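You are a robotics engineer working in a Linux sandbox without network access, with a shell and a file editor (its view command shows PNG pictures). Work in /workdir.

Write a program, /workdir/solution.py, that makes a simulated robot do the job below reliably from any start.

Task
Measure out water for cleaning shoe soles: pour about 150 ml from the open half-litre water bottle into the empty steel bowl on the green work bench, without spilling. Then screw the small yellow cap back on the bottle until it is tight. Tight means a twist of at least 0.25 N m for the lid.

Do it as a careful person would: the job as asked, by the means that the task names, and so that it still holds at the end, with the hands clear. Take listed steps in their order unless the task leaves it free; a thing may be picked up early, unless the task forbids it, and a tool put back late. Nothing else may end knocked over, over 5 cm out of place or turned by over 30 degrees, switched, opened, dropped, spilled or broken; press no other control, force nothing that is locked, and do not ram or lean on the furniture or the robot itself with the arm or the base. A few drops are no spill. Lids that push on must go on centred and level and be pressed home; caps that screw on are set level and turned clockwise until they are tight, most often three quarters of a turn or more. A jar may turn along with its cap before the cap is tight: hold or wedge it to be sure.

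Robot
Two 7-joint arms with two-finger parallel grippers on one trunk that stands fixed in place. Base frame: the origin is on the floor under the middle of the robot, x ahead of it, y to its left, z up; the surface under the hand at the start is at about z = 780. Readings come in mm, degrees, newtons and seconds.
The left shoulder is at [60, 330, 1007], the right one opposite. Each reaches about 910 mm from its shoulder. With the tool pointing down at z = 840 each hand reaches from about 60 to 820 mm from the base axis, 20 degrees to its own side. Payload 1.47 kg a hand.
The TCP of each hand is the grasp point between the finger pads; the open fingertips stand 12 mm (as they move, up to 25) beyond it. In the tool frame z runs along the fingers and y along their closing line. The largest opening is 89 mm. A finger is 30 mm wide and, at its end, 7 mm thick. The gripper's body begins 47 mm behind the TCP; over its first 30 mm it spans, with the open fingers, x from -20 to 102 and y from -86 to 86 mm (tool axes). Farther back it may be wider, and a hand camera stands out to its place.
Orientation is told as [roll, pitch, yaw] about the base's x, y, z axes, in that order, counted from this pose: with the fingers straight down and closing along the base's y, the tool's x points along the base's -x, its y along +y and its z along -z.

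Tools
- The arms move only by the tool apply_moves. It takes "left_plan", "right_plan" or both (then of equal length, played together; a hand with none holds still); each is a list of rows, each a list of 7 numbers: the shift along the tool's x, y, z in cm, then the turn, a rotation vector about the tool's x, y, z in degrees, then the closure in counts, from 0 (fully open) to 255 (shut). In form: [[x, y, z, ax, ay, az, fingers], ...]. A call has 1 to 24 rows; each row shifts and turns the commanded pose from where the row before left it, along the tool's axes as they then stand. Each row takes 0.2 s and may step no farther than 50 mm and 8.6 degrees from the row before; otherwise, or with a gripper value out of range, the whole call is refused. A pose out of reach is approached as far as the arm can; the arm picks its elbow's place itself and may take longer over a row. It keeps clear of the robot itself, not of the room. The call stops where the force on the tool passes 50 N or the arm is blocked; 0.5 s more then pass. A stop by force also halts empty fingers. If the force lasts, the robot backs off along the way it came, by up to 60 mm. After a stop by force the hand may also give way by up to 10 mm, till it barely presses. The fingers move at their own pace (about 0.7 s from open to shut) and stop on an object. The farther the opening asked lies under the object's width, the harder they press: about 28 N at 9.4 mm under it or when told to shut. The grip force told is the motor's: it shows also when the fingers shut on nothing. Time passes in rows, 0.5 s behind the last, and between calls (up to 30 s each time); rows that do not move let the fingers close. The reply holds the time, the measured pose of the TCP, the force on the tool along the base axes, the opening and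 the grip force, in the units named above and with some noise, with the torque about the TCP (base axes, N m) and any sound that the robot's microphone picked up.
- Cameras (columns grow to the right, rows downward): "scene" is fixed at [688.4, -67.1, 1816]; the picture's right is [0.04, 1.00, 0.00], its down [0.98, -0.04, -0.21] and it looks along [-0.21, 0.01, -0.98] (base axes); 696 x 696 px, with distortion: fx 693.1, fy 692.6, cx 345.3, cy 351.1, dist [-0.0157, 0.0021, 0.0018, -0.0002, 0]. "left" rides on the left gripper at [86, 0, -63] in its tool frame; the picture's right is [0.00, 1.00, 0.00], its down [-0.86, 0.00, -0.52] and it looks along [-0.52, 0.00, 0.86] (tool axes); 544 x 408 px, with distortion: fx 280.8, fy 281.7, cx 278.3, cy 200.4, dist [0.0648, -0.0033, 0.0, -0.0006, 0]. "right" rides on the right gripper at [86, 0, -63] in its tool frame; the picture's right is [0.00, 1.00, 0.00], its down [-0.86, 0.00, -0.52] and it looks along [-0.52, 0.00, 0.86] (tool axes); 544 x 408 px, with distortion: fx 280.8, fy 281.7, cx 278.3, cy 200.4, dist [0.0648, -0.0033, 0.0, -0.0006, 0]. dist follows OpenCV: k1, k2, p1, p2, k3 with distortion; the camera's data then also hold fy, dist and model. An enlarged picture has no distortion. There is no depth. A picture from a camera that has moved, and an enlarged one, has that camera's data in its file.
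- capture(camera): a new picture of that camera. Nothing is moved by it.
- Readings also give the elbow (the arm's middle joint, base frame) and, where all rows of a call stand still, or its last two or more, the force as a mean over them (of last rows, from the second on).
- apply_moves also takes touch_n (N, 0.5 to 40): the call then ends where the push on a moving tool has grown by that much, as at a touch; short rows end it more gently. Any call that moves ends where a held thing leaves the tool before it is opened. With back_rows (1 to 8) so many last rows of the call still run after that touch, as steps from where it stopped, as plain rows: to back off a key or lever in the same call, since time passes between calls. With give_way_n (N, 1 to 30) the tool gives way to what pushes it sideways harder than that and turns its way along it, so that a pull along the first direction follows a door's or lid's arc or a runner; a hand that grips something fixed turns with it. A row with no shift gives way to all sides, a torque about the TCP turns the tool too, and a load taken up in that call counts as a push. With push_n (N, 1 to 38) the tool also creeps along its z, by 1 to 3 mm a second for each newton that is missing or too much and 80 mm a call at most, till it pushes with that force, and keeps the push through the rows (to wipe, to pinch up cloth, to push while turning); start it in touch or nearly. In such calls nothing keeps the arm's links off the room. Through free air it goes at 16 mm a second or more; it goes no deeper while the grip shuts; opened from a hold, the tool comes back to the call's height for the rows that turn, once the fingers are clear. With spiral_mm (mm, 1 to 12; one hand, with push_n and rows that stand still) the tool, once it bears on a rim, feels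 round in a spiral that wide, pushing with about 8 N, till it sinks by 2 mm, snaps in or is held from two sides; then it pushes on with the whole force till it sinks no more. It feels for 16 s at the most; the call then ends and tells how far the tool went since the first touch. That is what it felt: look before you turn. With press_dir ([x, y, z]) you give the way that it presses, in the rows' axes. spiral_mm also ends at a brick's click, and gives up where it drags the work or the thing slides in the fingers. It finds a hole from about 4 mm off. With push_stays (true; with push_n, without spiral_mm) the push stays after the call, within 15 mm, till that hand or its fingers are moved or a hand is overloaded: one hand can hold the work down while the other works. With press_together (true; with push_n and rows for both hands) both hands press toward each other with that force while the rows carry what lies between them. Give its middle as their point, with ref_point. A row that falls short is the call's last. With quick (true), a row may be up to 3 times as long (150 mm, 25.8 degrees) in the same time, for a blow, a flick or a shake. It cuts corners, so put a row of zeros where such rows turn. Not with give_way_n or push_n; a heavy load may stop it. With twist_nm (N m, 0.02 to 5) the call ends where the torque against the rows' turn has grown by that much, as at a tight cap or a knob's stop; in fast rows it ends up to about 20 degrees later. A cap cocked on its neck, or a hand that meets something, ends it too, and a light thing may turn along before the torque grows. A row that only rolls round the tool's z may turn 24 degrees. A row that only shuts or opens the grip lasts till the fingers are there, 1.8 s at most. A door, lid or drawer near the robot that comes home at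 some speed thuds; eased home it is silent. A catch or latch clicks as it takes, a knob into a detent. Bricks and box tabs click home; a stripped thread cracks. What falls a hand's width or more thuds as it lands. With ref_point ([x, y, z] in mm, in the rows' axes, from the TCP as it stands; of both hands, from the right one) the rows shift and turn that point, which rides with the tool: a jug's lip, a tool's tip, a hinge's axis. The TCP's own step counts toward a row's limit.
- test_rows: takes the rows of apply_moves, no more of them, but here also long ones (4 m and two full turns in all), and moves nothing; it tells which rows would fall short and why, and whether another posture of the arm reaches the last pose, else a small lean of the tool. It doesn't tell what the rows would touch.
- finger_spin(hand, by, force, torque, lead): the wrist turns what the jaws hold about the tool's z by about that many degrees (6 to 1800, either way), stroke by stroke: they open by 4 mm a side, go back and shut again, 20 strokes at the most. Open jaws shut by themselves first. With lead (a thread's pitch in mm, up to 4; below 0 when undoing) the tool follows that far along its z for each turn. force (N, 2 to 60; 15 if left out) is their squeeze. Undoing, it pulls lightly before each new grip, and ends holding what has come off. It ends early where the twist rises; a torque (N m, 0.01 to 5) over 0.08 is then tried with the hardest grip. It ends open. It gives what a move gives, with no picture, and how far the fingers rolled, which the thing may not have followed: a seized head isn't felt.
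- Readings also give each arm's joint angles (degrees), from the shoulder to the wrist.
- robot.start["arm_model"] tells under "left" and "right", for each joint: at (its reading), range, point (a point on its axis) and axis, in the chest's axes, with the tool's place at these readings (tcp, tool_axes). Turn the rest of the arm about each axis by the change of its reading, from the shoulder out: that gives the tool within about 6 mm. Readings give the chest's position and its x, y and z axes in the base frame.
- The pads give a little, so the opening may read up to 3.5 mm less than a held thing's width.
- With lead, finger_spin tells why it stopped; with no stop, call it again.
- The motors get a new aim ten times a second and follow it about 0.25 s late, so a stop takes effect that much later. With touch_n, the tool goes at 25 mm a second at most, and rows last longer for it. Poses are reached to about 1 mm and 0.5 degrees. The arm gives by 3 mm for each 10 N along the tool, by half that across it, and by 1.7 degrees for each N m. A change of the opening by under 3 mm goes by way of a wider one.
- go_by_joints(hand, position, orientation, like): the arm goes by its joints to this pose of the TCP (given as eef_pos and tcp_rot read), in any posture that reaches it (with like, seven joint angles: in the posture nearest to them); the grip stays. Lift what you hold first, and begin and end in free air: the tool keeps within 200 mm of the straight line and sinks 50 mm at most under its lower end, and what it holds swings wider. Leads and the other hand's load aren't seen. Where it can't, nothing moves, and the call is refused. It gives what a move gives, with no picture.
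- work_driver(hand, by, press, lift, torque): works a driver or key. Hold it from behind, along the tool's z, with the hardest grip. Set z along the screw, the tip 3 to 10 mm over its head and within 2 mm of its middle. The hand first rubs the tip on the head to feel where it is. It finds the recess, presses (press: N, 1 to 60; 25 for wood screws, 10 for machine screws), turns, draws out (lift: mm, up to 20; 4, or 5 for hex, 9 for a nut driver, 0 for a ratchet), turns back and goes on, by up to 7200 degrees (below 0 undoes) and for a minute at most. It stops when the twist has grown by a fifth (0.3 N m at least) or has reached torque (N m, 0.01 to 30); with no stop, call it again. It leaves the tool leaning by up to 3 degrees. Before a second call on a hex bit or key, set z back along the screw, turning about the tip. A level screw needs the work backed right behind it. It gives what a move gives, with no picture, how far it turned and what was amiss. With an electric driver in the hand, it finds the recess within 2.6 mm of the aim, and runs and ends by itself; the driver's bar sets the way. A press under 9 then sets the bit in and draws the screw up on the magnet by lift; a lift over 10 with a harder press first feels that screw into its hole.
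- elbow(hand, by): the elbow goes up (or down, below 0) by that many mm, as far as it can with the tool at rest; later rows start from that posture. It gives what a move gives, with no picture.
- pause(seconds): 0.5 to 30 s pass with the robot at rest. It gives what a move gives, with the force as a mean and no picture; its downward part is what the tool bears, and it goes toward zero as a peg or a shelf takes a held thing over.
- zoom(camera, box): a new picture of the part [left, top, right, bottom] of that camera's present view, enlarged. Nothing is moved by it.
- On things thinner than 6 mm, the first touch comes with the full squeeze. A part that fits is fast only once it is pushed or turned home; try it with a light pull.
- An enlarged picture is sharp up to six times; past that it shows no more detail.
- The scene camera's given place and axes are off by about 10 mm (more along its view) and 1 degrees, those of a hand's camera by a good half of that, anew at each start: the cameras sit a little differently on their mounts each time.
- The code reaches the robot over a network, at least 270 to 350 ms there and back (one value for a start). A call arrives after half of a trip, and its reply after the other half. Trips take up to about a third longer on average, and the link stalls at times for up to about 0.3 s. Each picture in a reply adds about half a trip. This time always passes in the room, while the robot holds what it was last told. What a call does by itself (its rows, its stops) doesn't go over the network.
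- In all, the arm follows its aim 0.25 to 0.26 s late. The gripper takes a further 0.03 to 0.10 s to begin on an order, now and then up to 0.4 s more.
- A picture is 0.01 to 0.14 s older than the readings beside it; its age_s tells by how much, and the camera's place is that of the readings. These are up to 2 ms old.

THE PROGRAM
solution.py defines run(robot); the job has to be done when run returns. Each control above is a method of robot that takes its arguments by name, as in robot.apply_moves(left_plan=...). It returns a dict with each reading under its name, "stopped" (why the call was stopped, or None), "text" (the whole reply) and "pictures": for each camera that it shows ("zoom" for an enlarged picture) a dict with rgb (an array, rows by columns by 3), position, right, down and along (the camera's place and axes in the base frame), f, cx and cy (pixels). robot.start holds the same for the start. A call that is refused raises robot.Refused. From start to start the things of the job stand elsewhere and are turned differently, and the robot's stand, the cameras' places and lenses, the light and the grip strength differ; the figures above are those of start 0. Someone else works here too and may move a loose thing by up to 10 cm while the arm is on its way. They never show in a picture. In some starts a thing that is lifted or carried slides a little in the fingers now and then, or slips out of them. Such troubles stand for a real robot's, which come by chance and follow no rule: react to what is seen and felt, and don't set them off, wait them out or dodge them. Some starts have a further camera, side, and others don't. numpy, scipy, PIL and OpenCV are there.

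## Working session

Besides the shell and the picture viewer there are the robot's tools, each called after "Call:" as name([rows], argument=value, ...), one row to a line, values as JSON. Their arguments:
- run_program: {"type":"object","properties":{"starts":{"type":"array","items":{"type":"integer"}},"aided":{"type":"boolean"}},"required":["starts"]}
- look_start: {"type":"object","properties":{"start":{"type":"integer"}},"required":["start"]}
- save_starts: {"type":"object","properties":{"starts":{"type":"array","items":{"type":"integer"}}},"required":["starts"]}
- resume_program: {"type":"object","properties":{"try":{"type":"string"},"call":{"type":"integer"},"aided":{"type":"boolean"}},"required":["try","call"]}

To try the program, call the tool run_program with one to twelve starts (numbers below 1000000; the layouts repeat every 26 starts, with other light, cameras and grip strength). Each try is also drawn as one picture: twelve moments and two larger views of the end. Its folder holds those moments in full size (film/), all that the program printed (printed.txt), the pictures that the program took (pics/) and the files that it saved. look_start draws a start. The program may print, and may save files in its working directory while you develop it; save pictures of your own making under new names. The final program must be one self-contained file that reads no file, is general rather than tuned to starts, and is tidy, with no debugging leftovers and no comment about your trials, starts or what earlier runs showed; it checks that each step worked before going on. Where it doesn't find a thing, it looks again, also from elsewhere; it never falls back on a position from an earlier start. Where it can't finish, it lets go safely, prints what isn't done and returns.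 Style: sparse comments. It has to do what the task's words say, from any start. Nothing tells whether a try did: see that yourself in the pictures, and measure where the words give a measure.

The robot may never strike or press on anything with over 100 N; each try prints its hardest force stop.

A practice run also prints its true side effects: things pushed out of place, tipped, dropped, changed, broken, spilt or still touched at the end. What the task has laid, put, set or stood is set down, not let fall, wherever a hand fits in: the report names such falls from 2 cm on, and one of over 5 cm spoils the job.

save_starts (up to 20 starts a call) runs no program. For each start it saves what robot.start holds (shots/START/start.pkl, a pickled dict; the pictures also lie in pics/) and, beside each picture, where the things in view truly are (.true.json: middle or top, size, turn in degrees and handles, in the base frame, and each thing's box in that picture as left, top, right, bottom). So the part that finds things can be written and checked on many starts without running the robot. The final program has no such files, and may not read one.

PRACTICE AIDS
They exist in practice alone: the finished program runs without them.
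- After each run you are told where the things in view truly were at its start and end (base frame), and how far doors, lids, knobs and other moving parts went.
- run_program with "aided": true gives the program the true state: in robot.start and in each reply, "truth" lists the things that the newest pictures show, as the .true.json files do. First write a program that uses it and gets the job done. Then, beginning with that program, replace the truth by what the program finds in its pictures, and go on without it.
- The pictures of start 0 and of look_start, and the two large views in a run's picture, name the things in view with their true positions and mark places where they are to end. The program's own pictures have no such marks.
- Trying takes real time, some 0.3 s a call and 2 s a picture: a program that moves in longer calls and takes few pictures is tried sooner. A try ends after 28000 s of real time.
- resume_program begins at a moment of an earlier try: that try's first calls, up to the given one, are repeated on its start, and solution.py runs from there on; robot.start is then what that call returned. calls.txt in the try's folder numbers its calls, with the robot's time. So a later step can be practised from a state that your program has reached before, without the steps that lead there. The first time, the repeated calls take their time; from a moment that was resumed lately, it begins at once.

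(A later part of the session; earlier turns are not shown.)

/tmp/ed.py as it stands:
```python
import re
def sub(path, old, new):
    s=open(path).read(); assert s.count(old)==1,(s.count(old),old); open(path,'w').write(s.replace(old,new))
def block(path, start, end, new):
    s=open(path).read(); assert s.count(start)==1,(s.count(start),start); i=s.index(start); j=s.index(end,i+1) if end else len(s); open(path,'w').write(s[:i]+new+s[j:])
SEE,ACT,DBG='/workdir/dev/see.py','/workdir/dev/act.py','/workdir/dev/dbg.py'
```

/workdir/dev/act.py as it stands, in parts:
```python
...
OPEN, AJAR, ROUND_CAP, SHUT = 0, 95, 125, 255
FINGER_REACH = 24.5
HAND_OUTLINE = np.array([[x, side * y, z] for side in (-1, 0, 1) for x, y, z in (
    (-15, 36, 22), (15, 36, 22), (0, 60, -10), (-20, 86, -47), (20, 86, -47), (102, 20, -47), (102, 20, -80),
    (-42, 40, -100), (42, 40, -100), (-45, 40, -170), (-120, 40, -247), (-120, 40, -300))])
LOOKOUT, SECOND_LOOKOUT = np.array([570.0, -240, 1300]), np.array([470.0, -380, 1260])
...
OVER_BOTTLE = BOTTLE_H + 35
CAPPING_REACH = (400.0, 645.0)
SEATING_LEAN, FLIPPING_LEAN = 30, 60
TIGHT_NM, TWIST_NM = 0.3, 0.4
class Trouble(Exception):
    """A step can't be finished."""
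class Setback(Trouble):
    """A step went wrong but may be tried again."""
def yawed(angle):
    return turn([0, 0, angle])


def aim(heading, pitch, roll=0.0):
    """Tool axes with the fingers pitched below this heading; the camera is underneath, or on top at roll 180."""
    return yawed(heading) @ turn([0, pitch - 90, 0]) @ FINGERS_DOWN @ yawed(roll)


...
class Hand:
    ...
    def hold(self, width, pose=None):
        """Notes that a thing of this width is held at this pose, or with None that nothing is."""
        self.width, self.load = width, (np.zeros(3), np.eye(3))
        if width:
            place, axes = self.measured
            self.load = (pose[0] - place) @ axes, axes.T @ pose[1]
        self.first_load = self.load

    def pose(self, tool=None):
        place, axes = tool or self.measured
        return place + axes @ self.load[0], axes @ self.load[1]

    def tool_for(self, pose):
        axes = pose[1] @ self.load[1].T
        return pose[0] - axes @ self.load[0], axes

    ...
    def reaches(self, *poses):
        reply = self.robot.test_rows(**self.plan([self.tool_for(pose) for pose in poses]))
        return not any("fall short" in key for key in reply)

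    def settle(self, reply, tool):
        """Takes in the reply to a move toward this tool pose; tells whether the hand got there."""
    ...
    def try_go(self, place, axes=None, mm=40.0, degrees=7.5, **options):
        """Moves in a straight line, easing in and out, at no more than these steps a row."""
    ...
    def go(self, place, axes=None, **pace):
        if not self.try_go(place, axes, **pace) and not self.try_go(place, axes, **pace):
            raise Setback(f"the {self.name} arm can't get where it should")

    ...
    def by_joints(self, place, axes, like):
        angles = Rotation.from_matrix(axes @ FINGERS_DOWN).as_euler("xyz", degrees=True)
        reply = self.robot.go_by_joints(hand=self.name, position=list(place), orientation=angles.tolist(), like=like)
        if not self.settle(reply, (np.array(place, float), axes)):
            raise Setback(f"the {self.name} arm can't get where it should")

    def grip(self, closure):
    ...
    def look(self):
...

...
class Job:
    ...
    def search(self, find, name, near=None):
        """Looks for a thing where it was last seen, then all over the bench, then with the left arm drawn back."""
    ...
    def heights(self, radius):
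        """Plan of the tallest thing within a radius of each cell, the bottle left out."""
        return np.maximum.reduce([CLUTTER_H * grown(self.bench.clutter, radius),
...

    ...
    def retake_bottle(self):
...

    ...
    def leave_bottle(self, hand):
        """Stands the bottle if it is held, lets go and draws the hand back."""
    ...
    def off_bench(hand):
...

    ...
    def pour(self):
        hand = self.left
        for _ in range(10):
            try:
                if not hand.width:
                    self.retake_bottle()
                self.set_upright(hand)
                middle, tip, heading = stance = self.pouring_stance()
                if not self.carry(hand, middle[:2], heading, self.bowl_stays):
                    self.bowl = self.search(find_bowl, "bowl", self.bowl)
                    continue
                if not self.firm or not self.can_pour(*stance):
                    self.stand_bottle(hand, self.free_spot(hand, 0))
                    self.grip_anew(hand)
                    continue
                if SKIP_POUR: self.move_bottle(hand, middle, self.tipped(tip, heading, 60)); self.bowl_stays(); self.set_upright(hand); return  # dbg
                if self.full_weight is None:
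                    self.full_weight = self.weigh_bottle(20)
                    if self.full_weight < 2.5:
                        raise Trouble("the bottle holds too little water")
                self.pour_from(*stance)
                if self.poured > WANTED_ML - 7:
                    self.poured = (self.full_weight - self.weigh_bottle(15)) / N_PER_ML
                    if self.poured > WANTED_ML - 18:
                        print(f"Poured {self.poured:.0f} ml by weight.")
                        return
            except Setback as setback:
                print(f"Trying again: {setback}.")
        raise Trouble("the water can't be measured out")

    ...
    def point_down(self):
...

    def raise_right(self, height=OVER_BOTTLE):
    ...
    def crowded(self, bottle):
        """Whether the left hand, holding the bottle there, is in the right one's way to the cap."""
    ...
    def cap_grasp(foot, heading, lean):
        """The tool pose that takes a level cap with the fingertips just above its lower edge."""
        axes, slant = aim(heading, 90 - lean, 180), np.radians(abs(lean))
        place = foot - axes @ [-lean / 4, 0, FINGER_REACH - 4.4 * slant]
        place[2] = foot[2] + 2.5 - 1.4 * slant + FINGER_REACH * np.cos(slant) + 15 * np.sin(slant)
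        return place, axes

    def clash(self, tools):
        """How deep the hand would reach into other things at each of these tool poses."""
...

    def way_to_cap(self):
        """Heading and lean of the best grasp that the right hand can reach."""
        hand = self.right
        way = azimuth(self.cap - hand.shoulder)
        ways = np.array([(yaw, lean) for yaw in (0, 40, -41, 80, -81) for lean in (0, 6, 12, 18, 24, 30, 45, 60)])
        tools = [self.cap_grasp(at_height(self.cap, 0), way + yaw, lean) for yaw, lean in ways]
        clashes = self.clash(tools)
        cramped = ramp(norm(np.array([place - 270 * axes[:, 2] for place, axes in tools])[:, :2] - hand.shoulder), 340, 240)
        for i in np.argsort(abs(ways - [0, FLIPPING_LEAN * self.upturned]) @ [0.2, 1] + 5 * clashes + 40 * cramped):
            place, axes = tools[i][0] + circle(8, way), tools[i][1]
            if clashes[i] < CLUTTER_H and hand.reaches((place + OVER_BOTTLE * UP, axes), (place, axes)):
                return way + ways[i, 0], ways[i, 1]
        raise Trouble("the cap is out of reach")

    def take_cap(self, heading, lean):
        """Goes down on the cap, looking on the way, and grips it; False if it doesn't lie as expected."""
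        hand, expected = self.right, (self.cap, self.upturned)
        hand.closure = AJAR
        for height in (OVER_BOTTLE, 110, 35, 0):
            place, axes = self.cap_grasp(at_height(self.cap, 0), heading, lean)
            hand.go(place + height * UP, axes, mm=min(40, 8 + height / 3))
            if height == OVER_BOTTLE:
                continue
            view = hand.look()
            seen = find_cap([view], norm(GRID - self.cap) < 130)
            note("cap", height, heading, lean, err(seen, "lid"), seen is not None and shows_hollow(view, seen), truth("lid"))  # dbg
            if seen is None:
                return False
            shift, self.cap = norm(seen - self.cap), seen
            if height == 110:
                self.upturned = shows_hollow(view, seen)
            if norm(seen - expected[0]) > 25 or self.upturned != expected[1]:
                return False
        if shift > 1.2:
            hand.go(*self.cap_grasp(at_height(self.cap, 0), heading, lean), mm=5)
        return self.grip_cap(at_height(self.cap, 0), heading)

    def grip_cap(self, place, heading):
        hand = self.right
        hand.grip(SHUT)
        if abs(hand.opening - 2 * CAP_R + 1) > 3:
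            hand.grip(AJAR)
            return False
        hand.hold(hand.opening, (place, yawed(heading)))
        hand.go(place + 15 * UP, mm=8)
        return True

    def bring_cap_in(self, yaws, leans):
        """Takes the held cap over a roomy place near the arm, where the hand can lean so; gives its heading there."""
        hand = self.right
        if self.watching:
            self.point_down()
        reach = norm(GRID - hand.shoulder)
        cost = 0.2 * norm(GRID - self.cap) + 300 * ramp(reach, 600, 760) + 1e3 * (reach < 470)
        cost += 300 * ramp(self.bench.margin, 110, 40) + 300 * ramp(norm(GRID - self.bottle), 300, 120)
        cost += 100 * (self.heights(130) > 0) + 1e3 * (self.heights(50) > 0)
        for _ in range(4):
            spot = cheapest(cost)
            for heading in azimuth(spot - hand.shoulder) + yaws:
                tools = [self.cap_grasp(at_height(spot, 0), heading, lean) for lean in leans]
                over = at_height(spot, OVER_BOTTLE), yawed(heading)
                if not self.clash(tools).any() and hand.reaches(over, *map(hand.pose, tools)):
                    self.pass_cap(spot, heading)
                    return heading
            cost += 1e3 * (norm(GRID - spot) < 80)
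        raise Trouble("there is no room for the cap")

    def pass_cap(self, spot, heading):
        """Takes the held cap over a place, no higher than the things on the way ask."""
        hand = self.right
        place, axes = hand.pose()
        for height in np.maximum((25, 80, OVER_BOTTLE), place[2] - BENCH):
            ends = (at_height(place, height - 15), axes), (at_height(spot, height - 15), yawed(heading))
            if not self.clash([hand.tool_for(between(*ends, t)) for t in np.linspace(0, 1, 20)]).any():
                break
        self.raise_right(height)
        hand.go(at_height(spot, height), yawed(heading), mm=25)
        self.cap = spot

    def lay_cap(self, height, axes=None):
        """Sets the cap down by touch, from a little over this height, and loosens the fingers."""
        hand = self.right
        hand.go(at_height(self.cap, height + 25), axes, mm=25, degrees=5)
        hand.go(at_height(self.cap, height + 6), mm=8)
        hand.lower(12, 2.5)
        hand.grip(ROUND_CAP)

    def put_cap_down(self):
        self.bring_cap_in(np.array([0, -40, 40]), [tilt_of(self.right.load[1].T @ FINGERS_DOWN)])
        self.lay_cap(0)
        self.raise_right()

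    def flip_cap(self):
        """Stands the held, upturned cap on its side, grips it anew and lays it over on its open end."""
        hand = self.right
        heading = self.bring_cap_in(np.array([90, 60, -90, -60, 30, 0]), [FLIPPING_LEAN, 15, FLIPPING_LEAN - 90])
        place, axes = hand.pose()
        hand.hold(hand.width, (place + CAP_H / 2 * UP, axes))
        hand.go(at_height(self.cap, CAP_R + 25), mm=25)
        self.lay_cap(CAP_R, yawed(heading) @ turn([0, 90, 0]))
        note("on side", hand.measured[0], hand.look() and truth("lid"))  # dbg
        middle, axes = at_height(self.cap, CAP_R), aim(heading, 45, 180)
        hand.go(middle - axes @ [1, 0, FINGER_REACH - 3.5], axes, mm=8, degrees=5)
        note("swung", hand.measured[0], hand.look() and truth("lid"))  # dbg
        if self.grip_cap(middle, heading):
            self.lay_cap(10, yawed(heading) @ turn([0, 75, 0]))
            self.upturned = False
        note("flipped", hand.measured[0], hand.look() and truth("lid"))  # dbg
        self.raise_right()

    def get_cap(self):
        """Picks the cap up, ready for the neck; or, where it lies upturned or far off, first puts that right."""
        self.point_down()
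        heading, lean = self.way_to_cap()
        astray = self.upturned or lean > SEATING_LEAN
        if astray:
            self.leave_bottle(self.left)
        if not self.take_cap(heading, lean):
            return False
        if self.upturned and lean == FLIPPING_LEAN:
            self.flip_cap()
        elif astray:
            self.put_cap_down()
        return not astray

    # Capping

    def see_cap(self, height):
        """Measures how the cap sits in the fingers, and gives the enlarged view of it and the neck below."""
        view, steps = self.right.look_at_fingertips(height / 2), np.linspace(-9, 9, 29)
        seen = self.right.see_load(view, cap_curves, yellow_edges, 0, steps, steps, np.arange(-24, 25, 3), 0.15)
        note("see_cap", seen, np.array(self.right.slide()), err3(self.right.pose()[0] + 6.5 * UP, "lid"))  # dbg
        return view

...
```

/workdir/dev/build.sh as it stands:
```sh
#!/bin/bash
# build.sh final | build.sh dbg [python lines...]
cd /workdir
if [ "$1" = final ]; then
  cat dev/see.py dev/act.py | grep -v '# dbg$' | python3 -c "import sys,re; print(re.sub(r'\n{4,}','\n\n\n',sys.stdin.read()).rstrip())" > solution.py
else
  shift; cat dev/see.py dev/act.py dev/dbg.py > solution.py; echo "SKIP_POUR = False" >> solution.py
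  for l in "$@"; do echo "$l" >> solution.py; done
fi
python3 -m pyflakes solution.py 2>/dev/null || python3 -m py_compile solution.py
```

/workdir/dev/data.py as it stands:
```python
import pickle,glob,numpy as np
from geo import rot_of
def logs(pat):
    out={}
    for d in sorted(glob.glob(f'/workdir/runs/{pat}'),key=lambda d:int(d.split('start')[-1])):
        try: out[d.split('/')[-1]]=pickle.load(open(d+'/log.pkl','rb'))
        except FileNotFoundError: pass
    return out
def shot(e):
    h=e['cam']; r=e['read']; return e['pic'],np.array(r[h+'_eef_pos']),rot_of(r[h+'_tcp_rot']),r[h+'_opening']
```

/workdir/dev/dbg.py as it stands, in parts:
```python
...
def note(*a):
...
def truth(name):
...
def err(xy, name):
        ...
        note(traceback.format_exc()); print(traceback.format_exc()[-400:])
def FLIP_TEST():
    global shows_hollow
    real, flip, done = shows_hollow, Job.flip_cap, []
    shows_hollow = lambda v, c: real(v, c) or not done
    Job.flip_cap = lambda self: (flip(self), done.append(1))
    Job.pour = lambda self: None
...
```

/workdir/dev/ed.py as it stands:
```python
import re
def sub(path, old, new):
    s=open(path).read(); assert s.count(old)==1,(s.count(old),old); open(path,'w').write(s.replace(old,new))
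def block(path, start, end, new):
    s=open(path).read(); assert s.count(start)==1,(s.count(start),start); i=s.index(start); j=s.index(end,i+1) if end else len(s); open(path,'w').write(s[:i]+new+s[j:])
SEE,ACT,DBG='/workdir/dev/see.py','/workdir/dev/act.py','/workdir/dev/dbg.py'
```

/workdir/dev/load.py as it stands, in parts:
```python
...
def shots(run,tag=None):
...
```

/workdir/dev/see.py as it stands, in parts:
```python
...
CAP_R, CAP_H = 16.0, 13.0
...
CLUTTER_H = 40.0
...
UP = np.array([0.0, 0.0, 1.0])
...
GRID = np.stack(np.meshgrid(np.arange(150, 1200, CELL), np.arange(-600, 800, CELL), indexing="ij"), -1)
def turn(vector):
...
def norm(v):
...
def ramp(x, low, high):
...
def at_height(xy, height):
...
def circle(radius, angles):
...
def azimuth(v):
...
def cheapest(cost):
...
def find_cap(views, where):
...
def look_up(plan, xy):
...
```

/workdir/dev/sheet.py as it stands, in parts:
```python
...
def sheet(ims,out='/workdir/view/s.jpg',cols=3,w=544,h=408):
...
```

View /workdir/view/s.jpg

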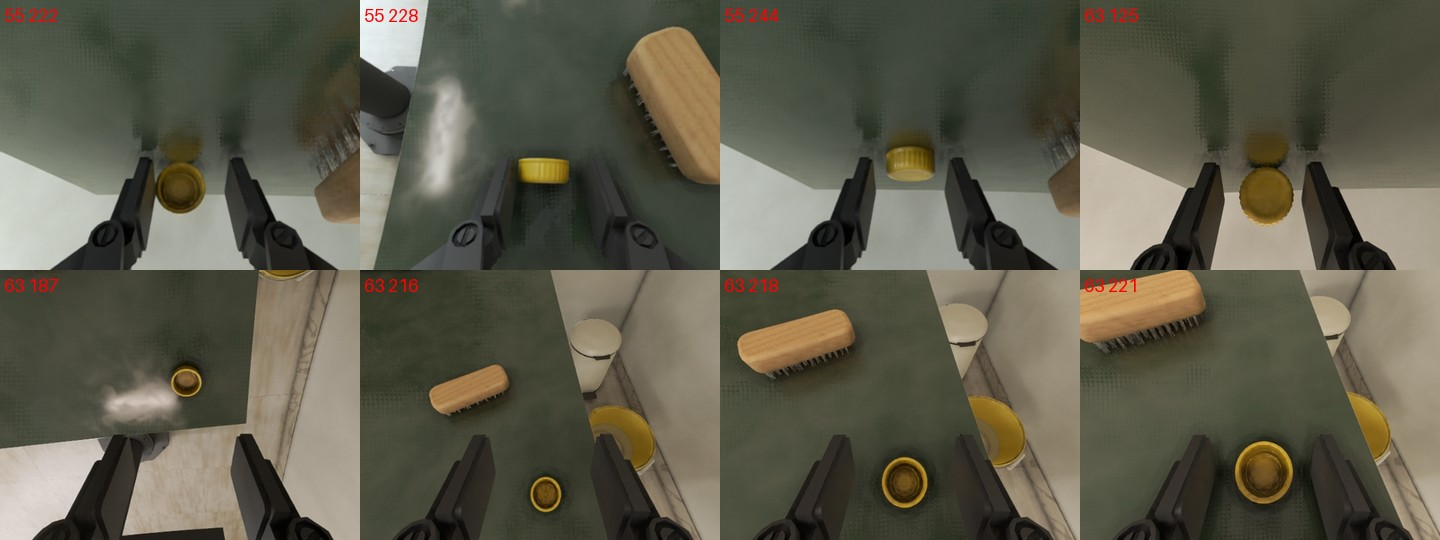

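```bash
cd /workdir && python3 - <<'E'
import sys; sys.path.insert(0,'dev')
from ed import *
block(ACT,'''    def way_to_cap(self):''','''    def take_cap(''','''    def way_to_cap(self):
        """Heading and lean of the best grasp that the right hand can reach."""
        hand = self.right
        way = azimuth(self.cap - hand.shoulder)
        ways = np.array([(yaw, lean) for yaw in (0, 40, -41, 80, -81) for lean in (0, 6, 12, 18, 24, 30, 45, 60)])
        tools = [self.cap_grasp(at_height(self.cap, 0), way + yaw, lean) for yaw, lean in ways]
        clashes = self.clash(tools)
        wrists = np.array([place - 270 * axes[:, 2] for place, axes in tools])
        cramped = ramp(norm(wrists[:, :2] - hand.shoulder), 340, 240)
        for i in np.argsort(abs(ways) @ [0.2, 1] + 5 * clashes + 40 * cramped):
            place, axes = tools[i][0] + circle(8, way), tools[i][1]
            if clashes[i] < CLUTTER_H and hand.reaches((place + OVER_BOTTLE * UP, axes), (place, axes)):
                return way + ways[i, 0], ways[i, 1]
        raise Trouble("the cap is out of reach")

    def flipping_heading(self, spot):
        """A heading at which the right hand can turn the cap over at this place, or None."""
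        hand = self.right
        if abs(norm(spot - hand.shoulder) - 590) > 75 or look_up(self.bench.margin, spot) < 40:
            return None
        steps = (OVER_BOTTLE, FLIPPING_LEAN), (0, FLIPPING_LEAN), (10, 15), (10, FLIPPING_LEAN - 90), (90, 0)
        for heading in azimuth(spot - hand.shoulder) + np.array([0, 90, 60, 30]):
            tools = [self.cap_grasp(at_height(spot, height), heading, lean) for height, lean in steps]
            if not self.clash(tools).any() and hand.reaches(*map(hand.pose, tools)):
                return heading

''')
block(ACT,'''    def bring_cap_in(self''','''    def pass_cap(''','')
block(ACT,'''    def put_cap_down(self):''','''    # Capping''','''    def put_cap_down(self):
        """Lays the held cap on a roomy place near the arm; an upturned one where it can be turned over."""
        hand = self.right
        if self.watching:
            self.point_down()
        reach = norm(GRID - hand.shoulder)
        cost = 0.2 * norm(GRID - self.cap) + 300 * ramp(reach, 570, 730) + 1e3 * (reach < 530)
        cost += 300 * ramp(self.bench.margin, 120, 40) + 300 * ramp(norm(GRID - self.bottle), 300, 120)
        cost += 100 * (self.heights(130) > 0) + 1e3 * (self.heights(50) > 0) + 1e3 * self.upturned * (reach > 645)
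        for attempt in range(8):
            spot = cheapest(cost)
            cost += 1e3 * (norm(GRID - spot) < 50)
            if self.upturned and attempt < 6 and self.flipping_heading(spot) is None:
                continue
            for heading in azimuth(spot - hand.shoulder) + np.array([0, -40, 40]):
                over, down = ((at_height(spot, height), yawed(heading)) for height in (OVER_BOTTLE, 0))
                if not self.clash([hand.tool_for(down)]).any() and hand.reaches(over, down):
                    self.pass_cap(spot, heading)
                    self.lay_cap(0)
                    self.raise_right()
                    return
        raise Trouble("there is no room for the cap")

    def flip_cap(self, heading):
        """Stands the held, upturned cap on its side, grips it anew and lays it over on its open end."""
        hand = self.right
        place, axes = hand.pose()
        hand.hold(hand.width, (place + CAP_H / 2 * UP, axes))
        self.lay_cap(CAP_R, yawed(heading) @ turn([0, 90, 0]))
        note("on side", hand.measured[0], hand.look() and truth("lid"))  # dbg
        middle, axes = at_height(self.cap, CAP_R), aim(heading, 45, 180)
        hand.go(middle - axes @ [1, 0, FINGER_REACH - 4.5], axes, mm=8, degrees=5)
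        note("swung", hand.measured[0], hand.look() and truth("lid"))  # dbg
        if self.grip_cap(middle, heading):
            self.lay_cap(10, yawed(heading) @ turn([0, 75, 0]))
            self.upturned = False
        note("flipped", hand.measured[0], hand.look() and truth("lid"))  # dbg
        hand.try_go(*self.cap_grasp(at_height(self.cap, 90), heading, 0))

    def get_cap(self):
        """Picks the cap up, ready for the neck; or, where it lies upturned or far off, first puts that right."""
        if self.upturned:
            self.leave_bottle(self.left)
        self.point_down()
        heading = self.flipping_heading(self.cap) if self.upturned else None
        if heading is not None:
            if self.take_cap(heading, FLIPPING_LEAN):
                self.flip_cap(heading)
            return False
        heading, lean = self.way_to_cap()
        astray = self.upturned or lean > SEATING_LEAN
        if astray:
            self.leave_bottle(self.left)
        if self.take_cap(heading, lean) and astray:
            self.put_cap_down()
        return bool(self.right.width)

''')
sub(ACT,'''        hand.go(at_height(self.cap, height + 25), axes, mm=25, degrees=5)
''','''        hand.go(at_height(self.cap, height + 15), axes, mm=25, degrees=5)
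''')
sub(ACT,'''        hand.go(place + 15 * UP, mm=8)
''','''        hand.go(place + 20 * UP, mm=8)
''')
sub(ACT,'''        for _ in range(10):
            try:
                if not self.right.width:
                    self.cap = self.search(find_cap, "cap", self.cap)
                if not self.left.width:
                    self.retake_bottle()
                if not self.right.width:
                    if self.off_bench(self.left) or self.crowded(self.bottle):
''','''        for _ in range(16):
            try:
                if not self.right.width:
                    self.cap = self.search(find_cap, "cap", self.cap)
                if not self.left.width and (not self.upturned or norm(self.bottle - self.cap) < 150):
                    self.retake_bottle()
                if not self.right.width:
                    if self.left.width and (self.off_bench(self.left) or self.crowded(self.bottle)):
''')
sub(ACT,'''        reply = self.robot.go_by_joints(hand=self.name, position=list(place), orientation=angles.tolist(), like=like)
        if not self.settle(reply, (np.array(place, float), axes)):
            raise Setback(f"the {self.name} arm can't get where it should")
''','''        goal = dict(hand=self.name, position=list(place), orientation=angles.tolist())
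        for posture in ({"like": like}, {}):
            with suppress(self.robot.Refused):
                if self.settle(self.robot.go_by_joints(**goal, **posture), (np.array(place, float), axes)):
                    return
        self.go(*self.pose((np.array(place, float), axes)))
''')
sub(SEE,'''import re
''','''import re
from contextlib import suppress
''')
sub(DBG,"lambda self: (flip(self), done.append(1))","lambda self, h: (flip(self, h), done.append(1))")
E
dev/build.sh dbg "FLIP_TEST()"
```

```text
(no output)
```

Call:
run_program(starts=[52,63,54], aided=true)

```text
start 52: the program ran to its end; ended at 515 s after 277 calls; force stops 0; side effects: none; picture: runs/022_start52/film.png
truly, at the start (base frame, mm): water bottle middle [715.0, -131.0, 886.0], turned 179.0 degrees; steel water bowl middle [362.0, 180.0, 813.0], turned 24.0 degrees; right small cupboard door middle [824.0, -19.0, 1002.0], turned to 0.0 degrees (shut 0.0, open 112.0); lid middle [420.0, -180.0, 786.0], turned -90.0 degrees; left small cupboard door middle [824.0, 259.0, 1002.0], turned to 0.0 degrees (shut 0.0, open 112.0)
truly, at the end (base frame, mm): water bottle middle [546.0, 0.0, 886.0], turned 180.0 degrees; steel water bowl middle [362.0, 180.0, 813.0], turned 24.0 degrees; lid middle [546.0, 0.0, 990.0], turned 71.0 degrees; sole brush middle [646.0, -280.0, 797.0], turned -70.0 degrees; left small cupboard door middle [824.0, 259.0, 1002.0], turned to 0.0 degrees (shut 0.0, open 112.0)
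truly, parts that move: right small cupboard door turns from 0 (shut) to 112 (open) degrees: 0 at the start, 0 to 0 on the way, 0 at the end; left small cupboard door turns from 0 (shut) to 112 (open) degrees: 0 at the start, 0 to 0 on the way, 0 at the end
Trying again: the right hand lost its hold.
The cap is screwed down tight.

start 63: the program ran to its end; ended at 591 s after 316 calls; force stops 0; side effects: none; picture: runs/022_start63/film.png
truly, at the start (base frame, mm): water bottle middle [809.0, -50.0, 886.0], turned -109.0 degrees; steel water bowl middle [726.0, 232.0, 813.0], turned 120.0 degrees
truly, at the end (base frame, mm): water bottle middle [692.0, -211.0, 886.0], turned -135.0 degrees; steel water bowl middle [726.0, 232.0, 813.0], turned 120.0 degrees; lid middle [692.0, -211.0, 990.0], turned -13.0 degrees
truly, parts that move: right bench drawer slides from 0 (shut) to 330 (open) mm: 0 at the start, 0 to 0 on the way, 0 at the end; right small cupboard door turns from 0 (shut) to 112 (open) degrees: 0 at the start, 0 to 0 on the way, 0 at the end; left small cupboard door turns from 0 (shut) to 112 (open) degrees: 0 at the start, 0 to 0 on the way, 0 at the end; middle bench drawer slides from 0 (shut) to 330 (open) mm: 0 at the start, 0 to 0 on the way, 0 at the end
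Trying again: the right hand lost its hold.
The cap is screwed down tight.

start 54: the program ran to its end; ended at 494 s after 259 calls; force stops 0; side effects: none; picture: runs/022_start54/film.png
truly, at the start (base frame, mm): water bottle middle [846.0, 141.0, 886.0], turned 156.0 degrees; steel water bowl middle [893.0, 307.0, 813.0], turned 67.0 degrees
truly, at the end (base frame, mm): water bottle middle [670.0, -164.0, 886.0], turned 135.0 degrees; steel water bowl middle [893.0, 307.0, 813.0], turned 67.0 degrees; lid middle [670.0, -164.0, 990.0], turned 11.0 degrees
truly, parts that move: right bench drawer slides from 0 (shut) to 330 (open) mm: 0 at the start, 0 to 0 on the way, 0 at the end; middle bench drawer slides from 0 (shut) to 330 (open) mm: 0 at the start, 0 to 0 on the way, 0 at the end; right small cupboard door turns from 0 (shut) to 112 (open) degrees: 0 at the start, 0 to 0 on the way, 0 at the end; left small cupboard door turns from 0 (shut) to 112 (open) degrees: 0 at the start, 0 to 0 on the way, 0 at the end
The cap is screwed down tight.
```

```bash
cd /workdir && python3 dev/sum.py '022*'; for s in 52 63 54; do echo == $s; grep -E '^[0-9]+ (cap 0|cap.*None|on side|flipped|off)' runs/022_start$s/dbg.txt | grep -v twist | cut -c1-150; done; dev/build.sh dbg
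```

```text
52 L0 cal0.79 cal0.78 c13 OFFr@135 OFFr@144 flip capNone@223 capNone@253 capNone@283 flip findbottle seat7.2 spin255/0.4 spin1/0.4 gap0.82
54 L2 flip findbottle flip flip findbottle c13 seat7.2 spin292/0.4 spin1/0.4 gap0.59
63 L11 c13 c13 slid-1,-14,0@75 flip findbottle flip OFFr@354 flip findbottle c13 seat0.3 OFFr@530 spiral6.5 spin265/0.4 spin2/0.4 gap0.54
== 52
124 cap 0 22.08 0 [0.9 0.4] True ([420.0, -180.0, 786.0], [780.0, 793.0], -90.0, 0) [0.95]
135 off right [-0.6  0.   0.1] {'stopped': 'stopped in row 14 (right hand): the held thing left the tool; the commanded pose is now the measured one'}
144 off right [-1.7 -4.  -0.6] {'right hand out of reach, approached as f': 'row 11 (row 11: the arm is stretched; short by 2.0 mm and 3.0 degrees)'} 
166 cap 0 -0.47 60 [ 0.1 -0.4] True ([589.0, -336.0, 786.0], [780.0, 793.0], -122.0, 0) [0.98]
182 on side [ 609.  -336.7  809.1] ([590.0, -336.0, 802.0], [780.0, 824.0], -93.0, 85) 
191 flipped [ 574.3 -336.2  808.9] ([590.0, -336.0, 802.0], [780.0, 824.0], -93.0, 85) 
223 cap 0 38.44 0 None False ([590.0, -336.0, 802.0], [780.0, 824.0], -93.0, 85) [0.52, 0.43]
253 cap 0 38.36 0 None False ([590.0, -336.0, 802.0], [780.0, 824.0], -93.0, 85) [0.59, 0.43]
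283 cap 0 38.39 0 None False ([590.0, -336.0, 802.0], [780.0, 824.0], -93.0, 85) [0.59, 0.43]
313 cap 0 38.43 0 [28.5 -8.3] True ([590.0, -336.0, 802.0], [780.0, 824.0], -93.0, 85) [0.61]
356 cap 0 -0.38 60 [-0.3  0.1] True ([592.0, -331.0, 786.0], [780.0, 793.0], -120.0, 180) [0.52, 0.7]
371 on side [ 611.3 -330.5  809.2] ([592.0, -330.0, 796.0], [774.0, 818.0], -91.0, 90) 
391 flipped [ 601.6 -331.6  809.3] ([591.0, -334.0, 786.0], [780.0, 793.0], -57.0, 0) 
439 cap 0 -0.55 0 [0.7 0.2] False ([591.0, -334.0, 786.0], [780.0, 793.0], -57.0, 0) [0.86]
== 63
127 cap 0 8.59 18 [ 0.4 -0.3] True ([770.0, -230.0, 786.0], [780.0, 793.0], -90.0, 0) [0.91]
173 cap 0 84.33 60 [-0.9 -0.1] True ([691.0, -396.0, 786.0], [780.0, 793.0], -105.0, 0) [0.93]
188 on side [ 692.9 -374.2  809.3] ([691.0, -396.0, 796.0], [778.0, 814.0], 175.0, 90) 
209 flipped [ 691.1 -386.9  809.9] ([691.0, -395.0, 786.0], [780.0, 793.0], 90.0, 180) 
288 cap 0 84.38 60 [-0.6 -0.7] True ([691.0, -395.0, 786.0], [780.0, 793.0], 90.0, 180) [0.39, 0.68]
304 on side [ 692.5 -376.9  809.1] ([679.0, -420.0, 786.0], [780.0, 793.0], 49.0, 180) 
313 flipped [ 689.2 -410.9  809.9] ([687.0, -431.0, 786.0], [780.0, 793.0], 55.0, 180) 
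345 cap 0 81.11 60 [ 0.3 -0.4] True ([687.0, -431.0, 786.0], [780.0, 793.0], 55.0, 180) [0.41, 0.75]
354 off right [-0.3  0.4 -0.4] {'stopped': 'stopped in row 14 (right hand): the held thing left the tool; the commanded pose is now the measured one'}
383 cap 0 79.67 60 [-0.2 -0. ] True ([684.0, -449.0, 786.0], [780.0, 793.0], 57.0, 180) [0.39, 0.73]
399 on side [ 686.8 -429.4  809. ] ([689.0, -449.0, 796.0], [780.0, 812.0], 166.0, 90) 
419 flipped [ 685.8 -440.4  809.2] ([684.0, -451.0, 786.0], [780.0, 793.0], -102.0, 0) 
466 cap 0 -10.49 0 [ 0.9 -0.4] False ([684.0, -451.0, 786.0], [780.0, 793.0], -102.0, 0) [0.89]
530 off right [-0.2  0.2 -6.2] {'the right tool went since the first touc': [-0.7, -0.4, -0.1]} 
== 54
78 cap 0 17.39 12 [ 0.1 -0. ] True ([720.0, -130.0, 786.0], [780.0, 793.0], -90.0, 0) [0.98]
123 cap 0 96.21 60 [-0.6  0.3] True ([691.0, -265.0, 786.0], [780.0, 793.0], -101.0, 0) [1.0]
139 on side [ 688.9 -244.5  809.1] ([698.0, -264.0, 796.0], [778.0, 813.0], 7.0, 90) 
160 flipped [ 690.5 -255.4  809.1] ([692.0, -265.0, 786.0], [780.0, 793.0], 93.0, 180) 
239 cap 0 96.45 60 [-0.6  0.1] True ([692.0, -265.0, 786.0], [780.0, 793.0], 93.0, 180) [0.45, 0.98]
255 on side [ 688.9 -245.1  808.9] ([685.0, -292.0, 786.0], [780.0, 793.0], 56.0, 180) 
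264 flipped [ 693.  -280.1  809.4] ([697.0, -300.0, 786.0], [780.0, 793.0], 51.0, 180) 
297 cap 0 92.92 60 [-1.2 -0.4] True ([697.0, -300.0, 786.0], [780.0, 793.0], 51.0, 180) [0.48, 0.89]
313 on side [ 695.6 -280.   809. ] ([694.0, -300.0, 796.0], [774.0, 818.0], 3.0, 90) 
333 flipped [ 694.9 -290.4  809.2] ([696.0, -301.0, 786.0], [780.0, 793.0], -38.0, 0) 
381 cap 0 2.76 0 [0.6 0.3] False ([696.0, -301.0, 786.0], [780.0, 793.0], -38.0, 0) [0.95]
```

```bash
cd /workdir && cat > /tmp/v.py <<'E'
import sys; sys.path.insert(0,'/workdir/dev')
from load import *; from sheet import sheet
ims=[]
for e in shots('022_start52','take_cap flip_cap watch'):
    if 180<e['t']<225 or 310<e['t']<316: ims.append((f"{e['tag']} {e['t']:.0f}",e['pic']['rgb']))
sheet(ims[:8],cols=4,w=360,h=270)
E
python3 /tmp/v.py; awk '$1>=160 && $1<=225' runs/022_start52/dbg.txt | cut -c1-170;  awk '$1>=166 && $1<=192' runs/022_start52/trace.txt | sed 's/L .*R /R /' | cut -c1-150
```

```text
161 cap 110 -0.47 60 [ 1.3 -0.9] True ([589.0, -336.0, 786.0], [780.0, 793.0], -122.0, 0) [0.77]
164 cap 35 -0.47 60 [ 0.4 -0.3] True ([589.0, -336.0, 786.0], [780.0, 793.0], -122.0, 0) [0.98]
166 cap 0 -0.47 60 [ 0.1 -0.4] True ([589.0, -336.0, 786.0], [780.0, 793.0], -122.0, 0) [0.98]
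182 on side [ 609.  -336.7  809.1] ([590.0, -336.0, 802.0], [780.0, 824.0], -93.0, 85) 
187 swung [ 574.1 -336.3  808.8] ([590.0, -336.0, 802.0], [780.0, 824.0], -93.0, 85) 
191 flipped [ 574.3 -336.2  808.9] ([590.0, -336.0, 802.0], [780.0, 824.0], -93.0, 85) 
203 search cap [ 626.2 -345.4] [36.2 -9.4] [0.95]
218 cap 110 38.44 0 [28.4 -6.6] True ([590.0, -336.0, 802.0], [780.0, 824.0], -93.0, 85) [0.84]
220 cap 35 38.44 0 [28.1 -7.6] True ([590.0, -336.0, 802.0], [780.0, 824.0], -93.0, 85) [0.8]
223 cap 0 38.44 0 None False ([590.0, -336.0, 802.0], [780.0, 824.0], -93.0, 85) [0.52, 0.43]
166 apply r R [ 580 -336  806] [0.1 0.4 1. ] 55.3 
166      [('bottle', [546.0, -1.0, 886.0], 0), ('lid', [589.0, -336.0, 786.0], 0)]
168 apply r R [ 580 -336  806] [ 0.1 -0.5  0.9] 30.9 
170 apply r R [ 580 -336  826] [-0.5 -0.2 -0.1] 30.9 
174 apply r R [ 596 -336  829] [ 0.6 -0.6  0.5] 30.9 
177 apply r R [ 609 -337  819] [-0.3  0.8  0. ] 30.9 
178 apply r R [ 609 -337  811] [-0.2  0.6 -0.5] 30.9 
180 apply r R [ 609 -337  809] [ 0.  -0.1  1. ] 30.9 
182 apply r R [ 609 -337  809] [ 0.4 -0.3  0.5] 45.3 
187 apply r R [ 574 -336  809] [-0.6  0.   0.2] 45.3 
189 apply r R [ 574 -336  809] [ 0.5  0.7 -1. ] 0.1 
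191 apply r R [ 574 -336  809] [ 0.2  0.3 -0.2] 55.8 
```

View /workdir/view/s.jpg

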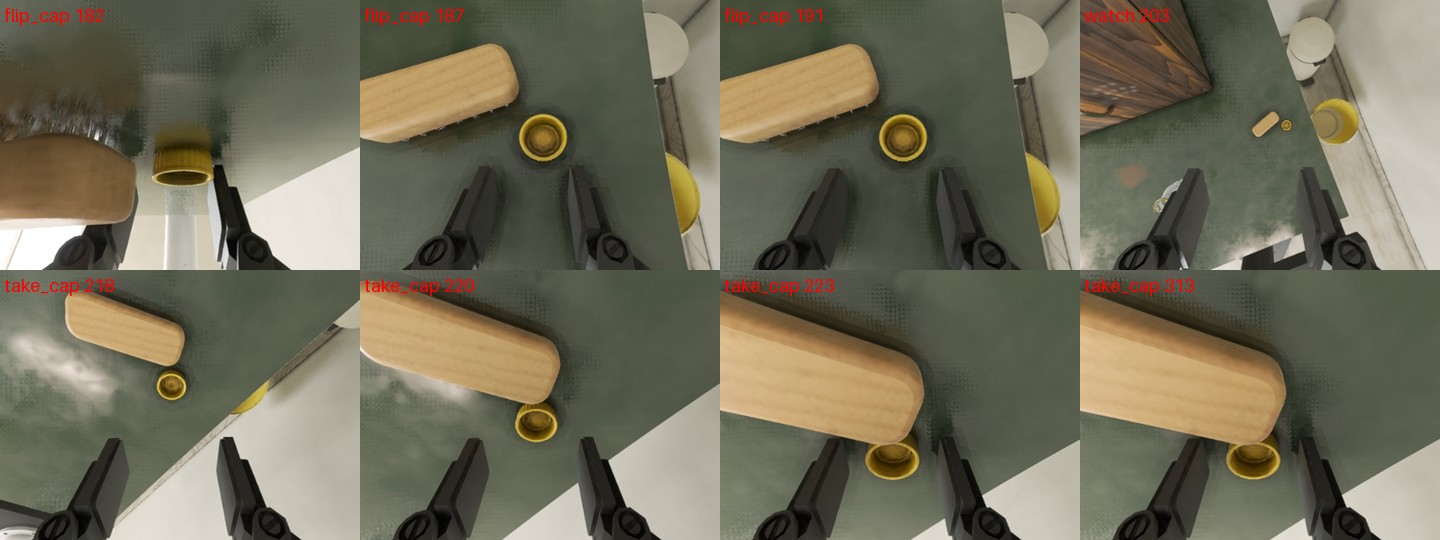

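```bash
cd /workdir && python3 - <<'E'
import sys; sys.path.insert(0,'dev')
from ed import *
sub(ACT,"SEATING_LEAN, FLIPPING_LEAN = 30, 60","SEATING_LEAN, FLIPPING_LEAN = 30, 65")
sub(ACT,"[-lean / 4, 0, FINGER_REACH - 4.4 * slant]","[-min(lean / 4, 15), 0, FINGER_REACH - 3.8 * slant]")
sub(ACT,"(20, 86, -47), (102, 20, -47), (102, 20, -80),\n    (-42,","(20, 86, -47), (60, 25, -47), (102, 20, -47),\n    (102, 20, -80), (-42,")
block(ACT,'''        hand, expected = self.right''','''    def grip_cap(''','''        hand, expected = self.right, (self.cap, self.upturned)
        hand.closure = AJAR

        def hover(height):
            place, axes = self.cap_grasp(at_height(self.cap, 0), heading, lean)
            hand.go(place + height * UP, axes, mm=min(40, 8 + height / 3))

        hover(OVER_BOTTLE)
        for height in (110, 35, 0):
            hover(height)
            view = hand.look()
            seen = find_cap([view], norm(GRID - self.cap) < 130)
            note("cap", height, heading, lean, err(seen, "lid"), seen is not None and shows_hollow(view, seen), truth("lid"))  # dbg
            if height == 110:
                if seen is None:
                    return False
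                self.upturned = shows_hollow(view, seen)
            self.cap = self.cap if seen is None else seen
            if norm(self.cap - expected[0]) > 25 or self.upturned != expected[1]:
                return False
        hover(0)
        return self.grip_cap(at_height(self.cap, 0), heading)

''')
sub(ACT,'''        if abs(norm(spot - hand.shoulder) - 590) > 75 or look_up(self.bench.margin, spot) < 40:
            return None
''','''        if abs(norm(spot - hand.shoulder) - 590) > 75:
            return None
''')
sub(ACT,'''            if not self.clash(tools).any() and hand.reaches(*map(hand.pose, tools)):
''','''            roomy = look_up(self.bench.margin, spot + np.outer((-35, 35), circle(1, heading)[:2])).min() > 35
            if roomy and not self.clash(tools).any() and hand.reaches(*map(hand.pose, tools)):
''')
sub(DBG,'''    real, flip, done = shows_hollow, Job.flip_cap, []
    shows_hollow = lambda v, c: real(v, c) or not done
''','''    real, flip, done = shows_hollow, Job.flip_cap, []
    shows_hollow = lambda v, c: real(v, c) or len(done) < n
''')
sub(DBG,"def FLIP_TEST():","def FLIP_TEST(n=1):")
E
dev/build.sh dbg "FLIP_TEST(3)"
```

```text
(no output)
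```

Call:
run_program(starts=[54,61,58], aided=true)

```text
start 54: the program ran to its end; ended at 670 s after 359 calls; force stops 0; side effects: none; picture: runs/023_start54/film.png
truly, at the start (base frame, mm): water bottle middle [846.0, 141.0, 886.0], turned 156.0 degrees; steel water bowl middle [893.0, 307.0, 813.0], turned 67.0 degrees
truly, at the end (base frame, mm): water bottle middle [669.0, -169.0, 886.0], turned 135.0 degrees; steel water bowl middle [893.0, 307.0, 813.0], turned 67.0 degrees; lid middle [669.0, -169.0, 990.0], turned 49.0 degrees
truly, parts that move: right bench drawer slides from 0 (shut) to 330 (open) mm: 0 at the start, 0 to 0 on the way, 0 at the end; middle bench drawer slides from 0 (shut) to 330 (open) mm: 0 at the start, 0 to 0 on the way, 0 at the end; right small cupboard door turns from 0 (shut) to 112 (open) degrees: 0 at the start, 0 to 0 on the way, 0 at the end; left small cupboard door turns from 0 (shut) to 112 (open) degrees: 0 at the start, 0 to 0 on the way, 0 at the end
The cap is screwed down tight.

start 61: the program ran to its end; ended at 685 s after 355 calls; force stops 0; side effects: none; picture: runs/023_start61/film.png
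truly, at the start (base frame, mm): water bottle middle [858.0, 50.0, 886.0], turned -83.0 degrees; steel water bowl middle [743.0, 485.0, 813.0], turned 170.0 degrees
truly, at the end (base frame, mm): water bottle middle [672.0, -186.0, 886.0], turned -106.0 degrees; steel water bowl middle [743.0, 485.0, 813.0], turned 170.0 degrees; lid middle [672.0, -186.0, 990.0], turned 56.0 degrees
truly, parts that move: right bench drawer slides from 0 (shut) to 330 (open) mm: 0 at the start, 0 to 0 on the way, 0 at the end; right small cupboard door turns from 0 (shut) to 112 (open) degrees: 0 at the start, 0 to 0 on the way, 0 at the end; left small cupboard door turns from 0 (shut) to 112 (open) degrees: 0 at the start, 0 to 0 on the way, 0 at the end; middle bench drawer slides from 0 (shut) to 330 (open) mm: 0 at the start, 0 to 0 on the way, 0 at the end
The cap is screwed down tight.

start 58: the program ran to its end; ended at 515 s after 296 calls; force stops 0; side effects: none; picture: runs/023_start58/film.png
truly, at the start (base frame, mm): water bottle middle [626.0, -310.0, 886.0], turned -110.0 degrees; steel water bowl middle [643.0, 136.0, 813.0], turned 169.0 degrees
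truly, at the end (base frame, mm): water bottle middle [586.0, 21.0, 886.0], turned -93.0 degrees; steel water bowl middle [643.0, 136.0, 813.0], turned 169.0 degrees; lid middle [674.0, -184.0, 796.0], turned -159.0 degrees
truly, parts that move: right bench drawer slides from 0 (shut) to 330 (open) mm: 0 at the start, 0 to 0 on the way, 0 at the end; right small cupboard door turns from 0 (shut) to 112 (open) degrees: 0 at the start, 0 to 0 on the way, 0 at the end
Trying again: the right hand lost its hold.
Not done: screwing the cap on, because the cap won't go on.
```

```bash
cd /workdir && python3 dev/sum.py '023*'; for s in 54 61 58; do echo == $s; grep -E '^[0-9]+ (cap 0|cap.*None|on side|flipped|off)' runs/023_start$s/dbg.txt | grep -v twist | sed -E 's/\[7[0-9.]+, [78][0-9.]+\], //' | cut -c1-120; done; grep -v -e close_in -e see_bottle runs/023_start58/dbg.txt | tail -12 | cut -c1-150; cat > /tmp/v.py <<'E'
import sys; sys.path.insert(0,'/workdir/dev')
from load import *; from sheet import sheet
S=shots('023_start58','take_cap flip_cap watch')
sheet([(f"{e['tag']} {e['t']:.0f}",e['pic']['rgb']) for e in S[-4:]],cols=4,w=400,h=300)
E
python3 /tmp/v.py
```

```text
54 L2 flip findbottle capNone@240 flip findbottle flip findbottle capNone@473 flip findbottle c13 seat7.4 spin265/0.4 spin1/0.4 gap0.84
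58 L6 c13 OFFr@157 OFFr@158 capNone@183 capNone@207 capNone@230 capNone@256 capNone@281 capNone@304 capNone@328 capNone@352 capNone@380 capNone@406 capNone@430 capNone@455 capNone@480 capNone@505 F@157
61 L9 flip findbottle flip findbottle flip findbottle flip findbottle c13 seat6.8 spin266/0.4 spin2/0.4 gap0.75
== 54
78 cap 0 17.39 12 [0.7 0.3] True ([720.0, -130.0, 786.0], -90.0, 0) [0.98]
124 cap 0 96.36 65 [-1.   0.4] True ([690.0, -263.0, 786.0], -101.0, 0) [0.91]
142 on side [ 688.3 -243.5  808.9] ([697.0, -261.0, 796.0], 6.0, 90) 
162 flipped [ 688.7 -253.5  809.1] ([690.0, -261.0, 786.0], 76.0, 180) 
240 cap 0 96.81 65 None False ([690.0, -261.0, 786.0], 76.0, 180) [0.45, 0.59]
258 on side [ 687.  -242.5  808.8] ([689.0, -260.0, 796.0], 6.0, 90) 
278 flipped [ 688.2 -250.8  809.1] ([689.0, -262.0, 786.0], -58.0, 0) 
356 cap 0 96.76 65 [-0.5  0.8] True ([689.0, -262.0, 786.0], -58.0, 0) [0.91]
374 on side [ 686.7 -242.7  809. ] ([689.0, -262.0, 796.0], 7.0, 90) 
394 flipped [ 687.5 -252.4  809.1] ([688.0, -260.0, 786.0], 68.0, 180) 
473 cap 0 96.9 65 None False ([688.0, -260.0, 786.0], 68.0, 180) [0.55, 0.52]
491 on side [ 685.4 -241.5  808.9] ([687.0, -260.0, 796.0], 6.0, 90) 
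511 flipped [ 686.5 -250.9  809. ] ([689.0, -262.0, 786.0], -54.0, 0) 
558 cap 0 6.36 0 [1.3 0.4] False ([689.0, -262.0, 786.0], -54.0, 0) [0.95]
== 61
82 cap 0 12.91 6 [ 0.1 -0.4] True ([720.0, -180.0, 786.0], -90.0, 0) [0.95]
129 cap 0 95.66 65 [-0.3 -0. ] True ([690.0, -269.0, 786.0], -97.0, 0) [0.95]
147 on side [ 689.  -249.7  808.8] ([694.0, -269.0, 796.0], -178.0, 90) 
166 flipped [ 688.1 -260.6  809.5] ([690.0, -269.0, 786.0], 94.0, 180) 
247 cap 0 95.63 65 [0.3 1. ] True ([690.0, -269.0, 786.0], 94.0, 180) [0.7]
264 on side [ 687.9 -249.5  808.9] ([685.0, -269.0, 796.0], 8.0, 90) 
285 flipped [ 688.1 -257.7  809.2] ([689.0, -270.0, 786.0], -47.0, 0) 
365 cap 0 95.68 65 [-0.3  0.3] True ([689.0, -270.0, 786.0], -47.0, 0) [0.93]
383 on side [ 687.8 -251.   809. ] ([695.0, -270.0, 796.0], 5.0, 90) 
404 flipped [ 687.2 -261.1  808.9] ([688.0, -269.0, 786.0], 56.0, 180) 
484 cap 0 95.7 65 [0.6 1.3] True ([688.0, -269.0, 786.0], 56.0, 180) [0.68]
502 on side [ 687.1 -250.9  809.3] ([690.0, -268.0, 796.0], 6.0, 90) 
522 flipped [ 686.7 -257.6  809.1] ([687.0, -269.0, 786.0], -41.0, 0) 
570 cap 0 5.69 0 [0.7 0.3] False ([687.0, -269.0, 786.0], -41.0, 0) [0.95]
== 58
124 cap 0 103.6 65 [-0.4 -0.2] True ([670.0, -180.0, 786.0], -90.0, 0) [1.0]
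142 on side [ 665.2 -161.5  809.1] ([669.0, -180.0, 796.0], -167.0, 90) 
157 off right [ 4.6  3.  13.7] {} 
158 off right [  -3.2   -3.4 -185. ] {'stopped': 'stopped in row 4 (right hand): the held thing left the tool; the comma
183 cap 110 103.33 65 None False ([674.0, -184.0, 796.0], -159.0, 90) [0.3, 0.23]
207 cap 110 103.13 65 None False ([674.0, -184.0, 796.0], -159.0, 90) [0.27, 0.25]
230 cap 110 103.15 65 None False ([674.0, -184.0, 796.0], -159.0, 90) [0.23, 0.27]
256 cap 110 103.23 65 None False ([674.0, -184.0, 796.0], -159.0, 90) [0.32, 0.25]
281 cap 110 103.18 65 None False ([674.0, -184.0, 796.0], -159.0, 90) [0.25, 0.27]
304 cap 110 103.17 65 None False ([674.0, -184.0, 796.0], -159.0, 90) [0.27, 0.25]
328 cap 110 103.29 65 None False ([674.0, -184.0, 796.0], -159.0, 90) [0.25, 0.27]
352 cap 110 103.24 65 None False ([674.0, -184.0, 796.0], -159.0, 90) [0.27, 0.23]
380 cap 110 103.39 65 None False ([674.0, -184.0, 796.0], -159.0, 90) [0.27, 0.23]
406 cap 110 103.1 65 None False ([674.0, -184.0, 796.0], -159.0, 90) [0.32, 0.27]
430 cap 110 103.2 65 None False ([674.0, -184.0, 796.0], -159.0, 90) [0.27, 0.3]
455 cap 110 103.3 65 None False ([674.0, -184.0, 796.0], -159.0, 90) [0.25, 0.27]
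480 cap 110 103.23 65 None False ([674.0, -184.0, 796.0], -159.0, 90) [0.27, 0.25]
505 cap 110 103.21 65 None False ([674.0, -184.0, 796.0], -159.0, 90) [0.25, 0.27]
363 search cap [ 676.9 -183.1] [2.9 0.9] [0.59, 0.57, 0.59, 0.57, 0.73]
380 cap 110 103.39 65 None False ([674.0, -184.0, 796.0], [774.0, 818.0], -159.0, 90) [0.27, 0.23]
388 search cap [ 674.5 -187. ] [ 0.5 -3. ] [0.61]
406 cap 110 103.1 65 None False ([674.0, -184.0, 796.0], [774.0, 818.0], -159.0, 90) [0.32, 0.27]
413 search cap [ 674.2 -185.9] [ 0.2 -1.9] [0.61]
430 cap 110 103.2 65 None False ([674.0, -184.0, 796.0], [774.0, 818.0], -159.0, 90) [0.27, 0.3]
438 search cap [ 674.2 -184.8] [ 0.2 -0.8] [0.64]
455 cap 110 103.3 65 None False ([674.0, -184.0, 796.0], [774.0, 818.0], -159.0, 90) [0.25, 0.27]
463 search cap [ 673.9 -185.7] [-0.1 -1.7] [0.66]
480 cap 110 103.23 65 None False ([674.0, -184.0, 796.0], [774.0, 818.0], -159.0, 90) [0.27, 0.25]
488 search cap [ 674.1 -185.9] [ 0.1 -1.9] [0.61]
505 cap 110 103.21 65 None False ([674.0, -184.0, 796.0], [774.0, 818.0], -159.0, 90) [0.25, 0.27]
```

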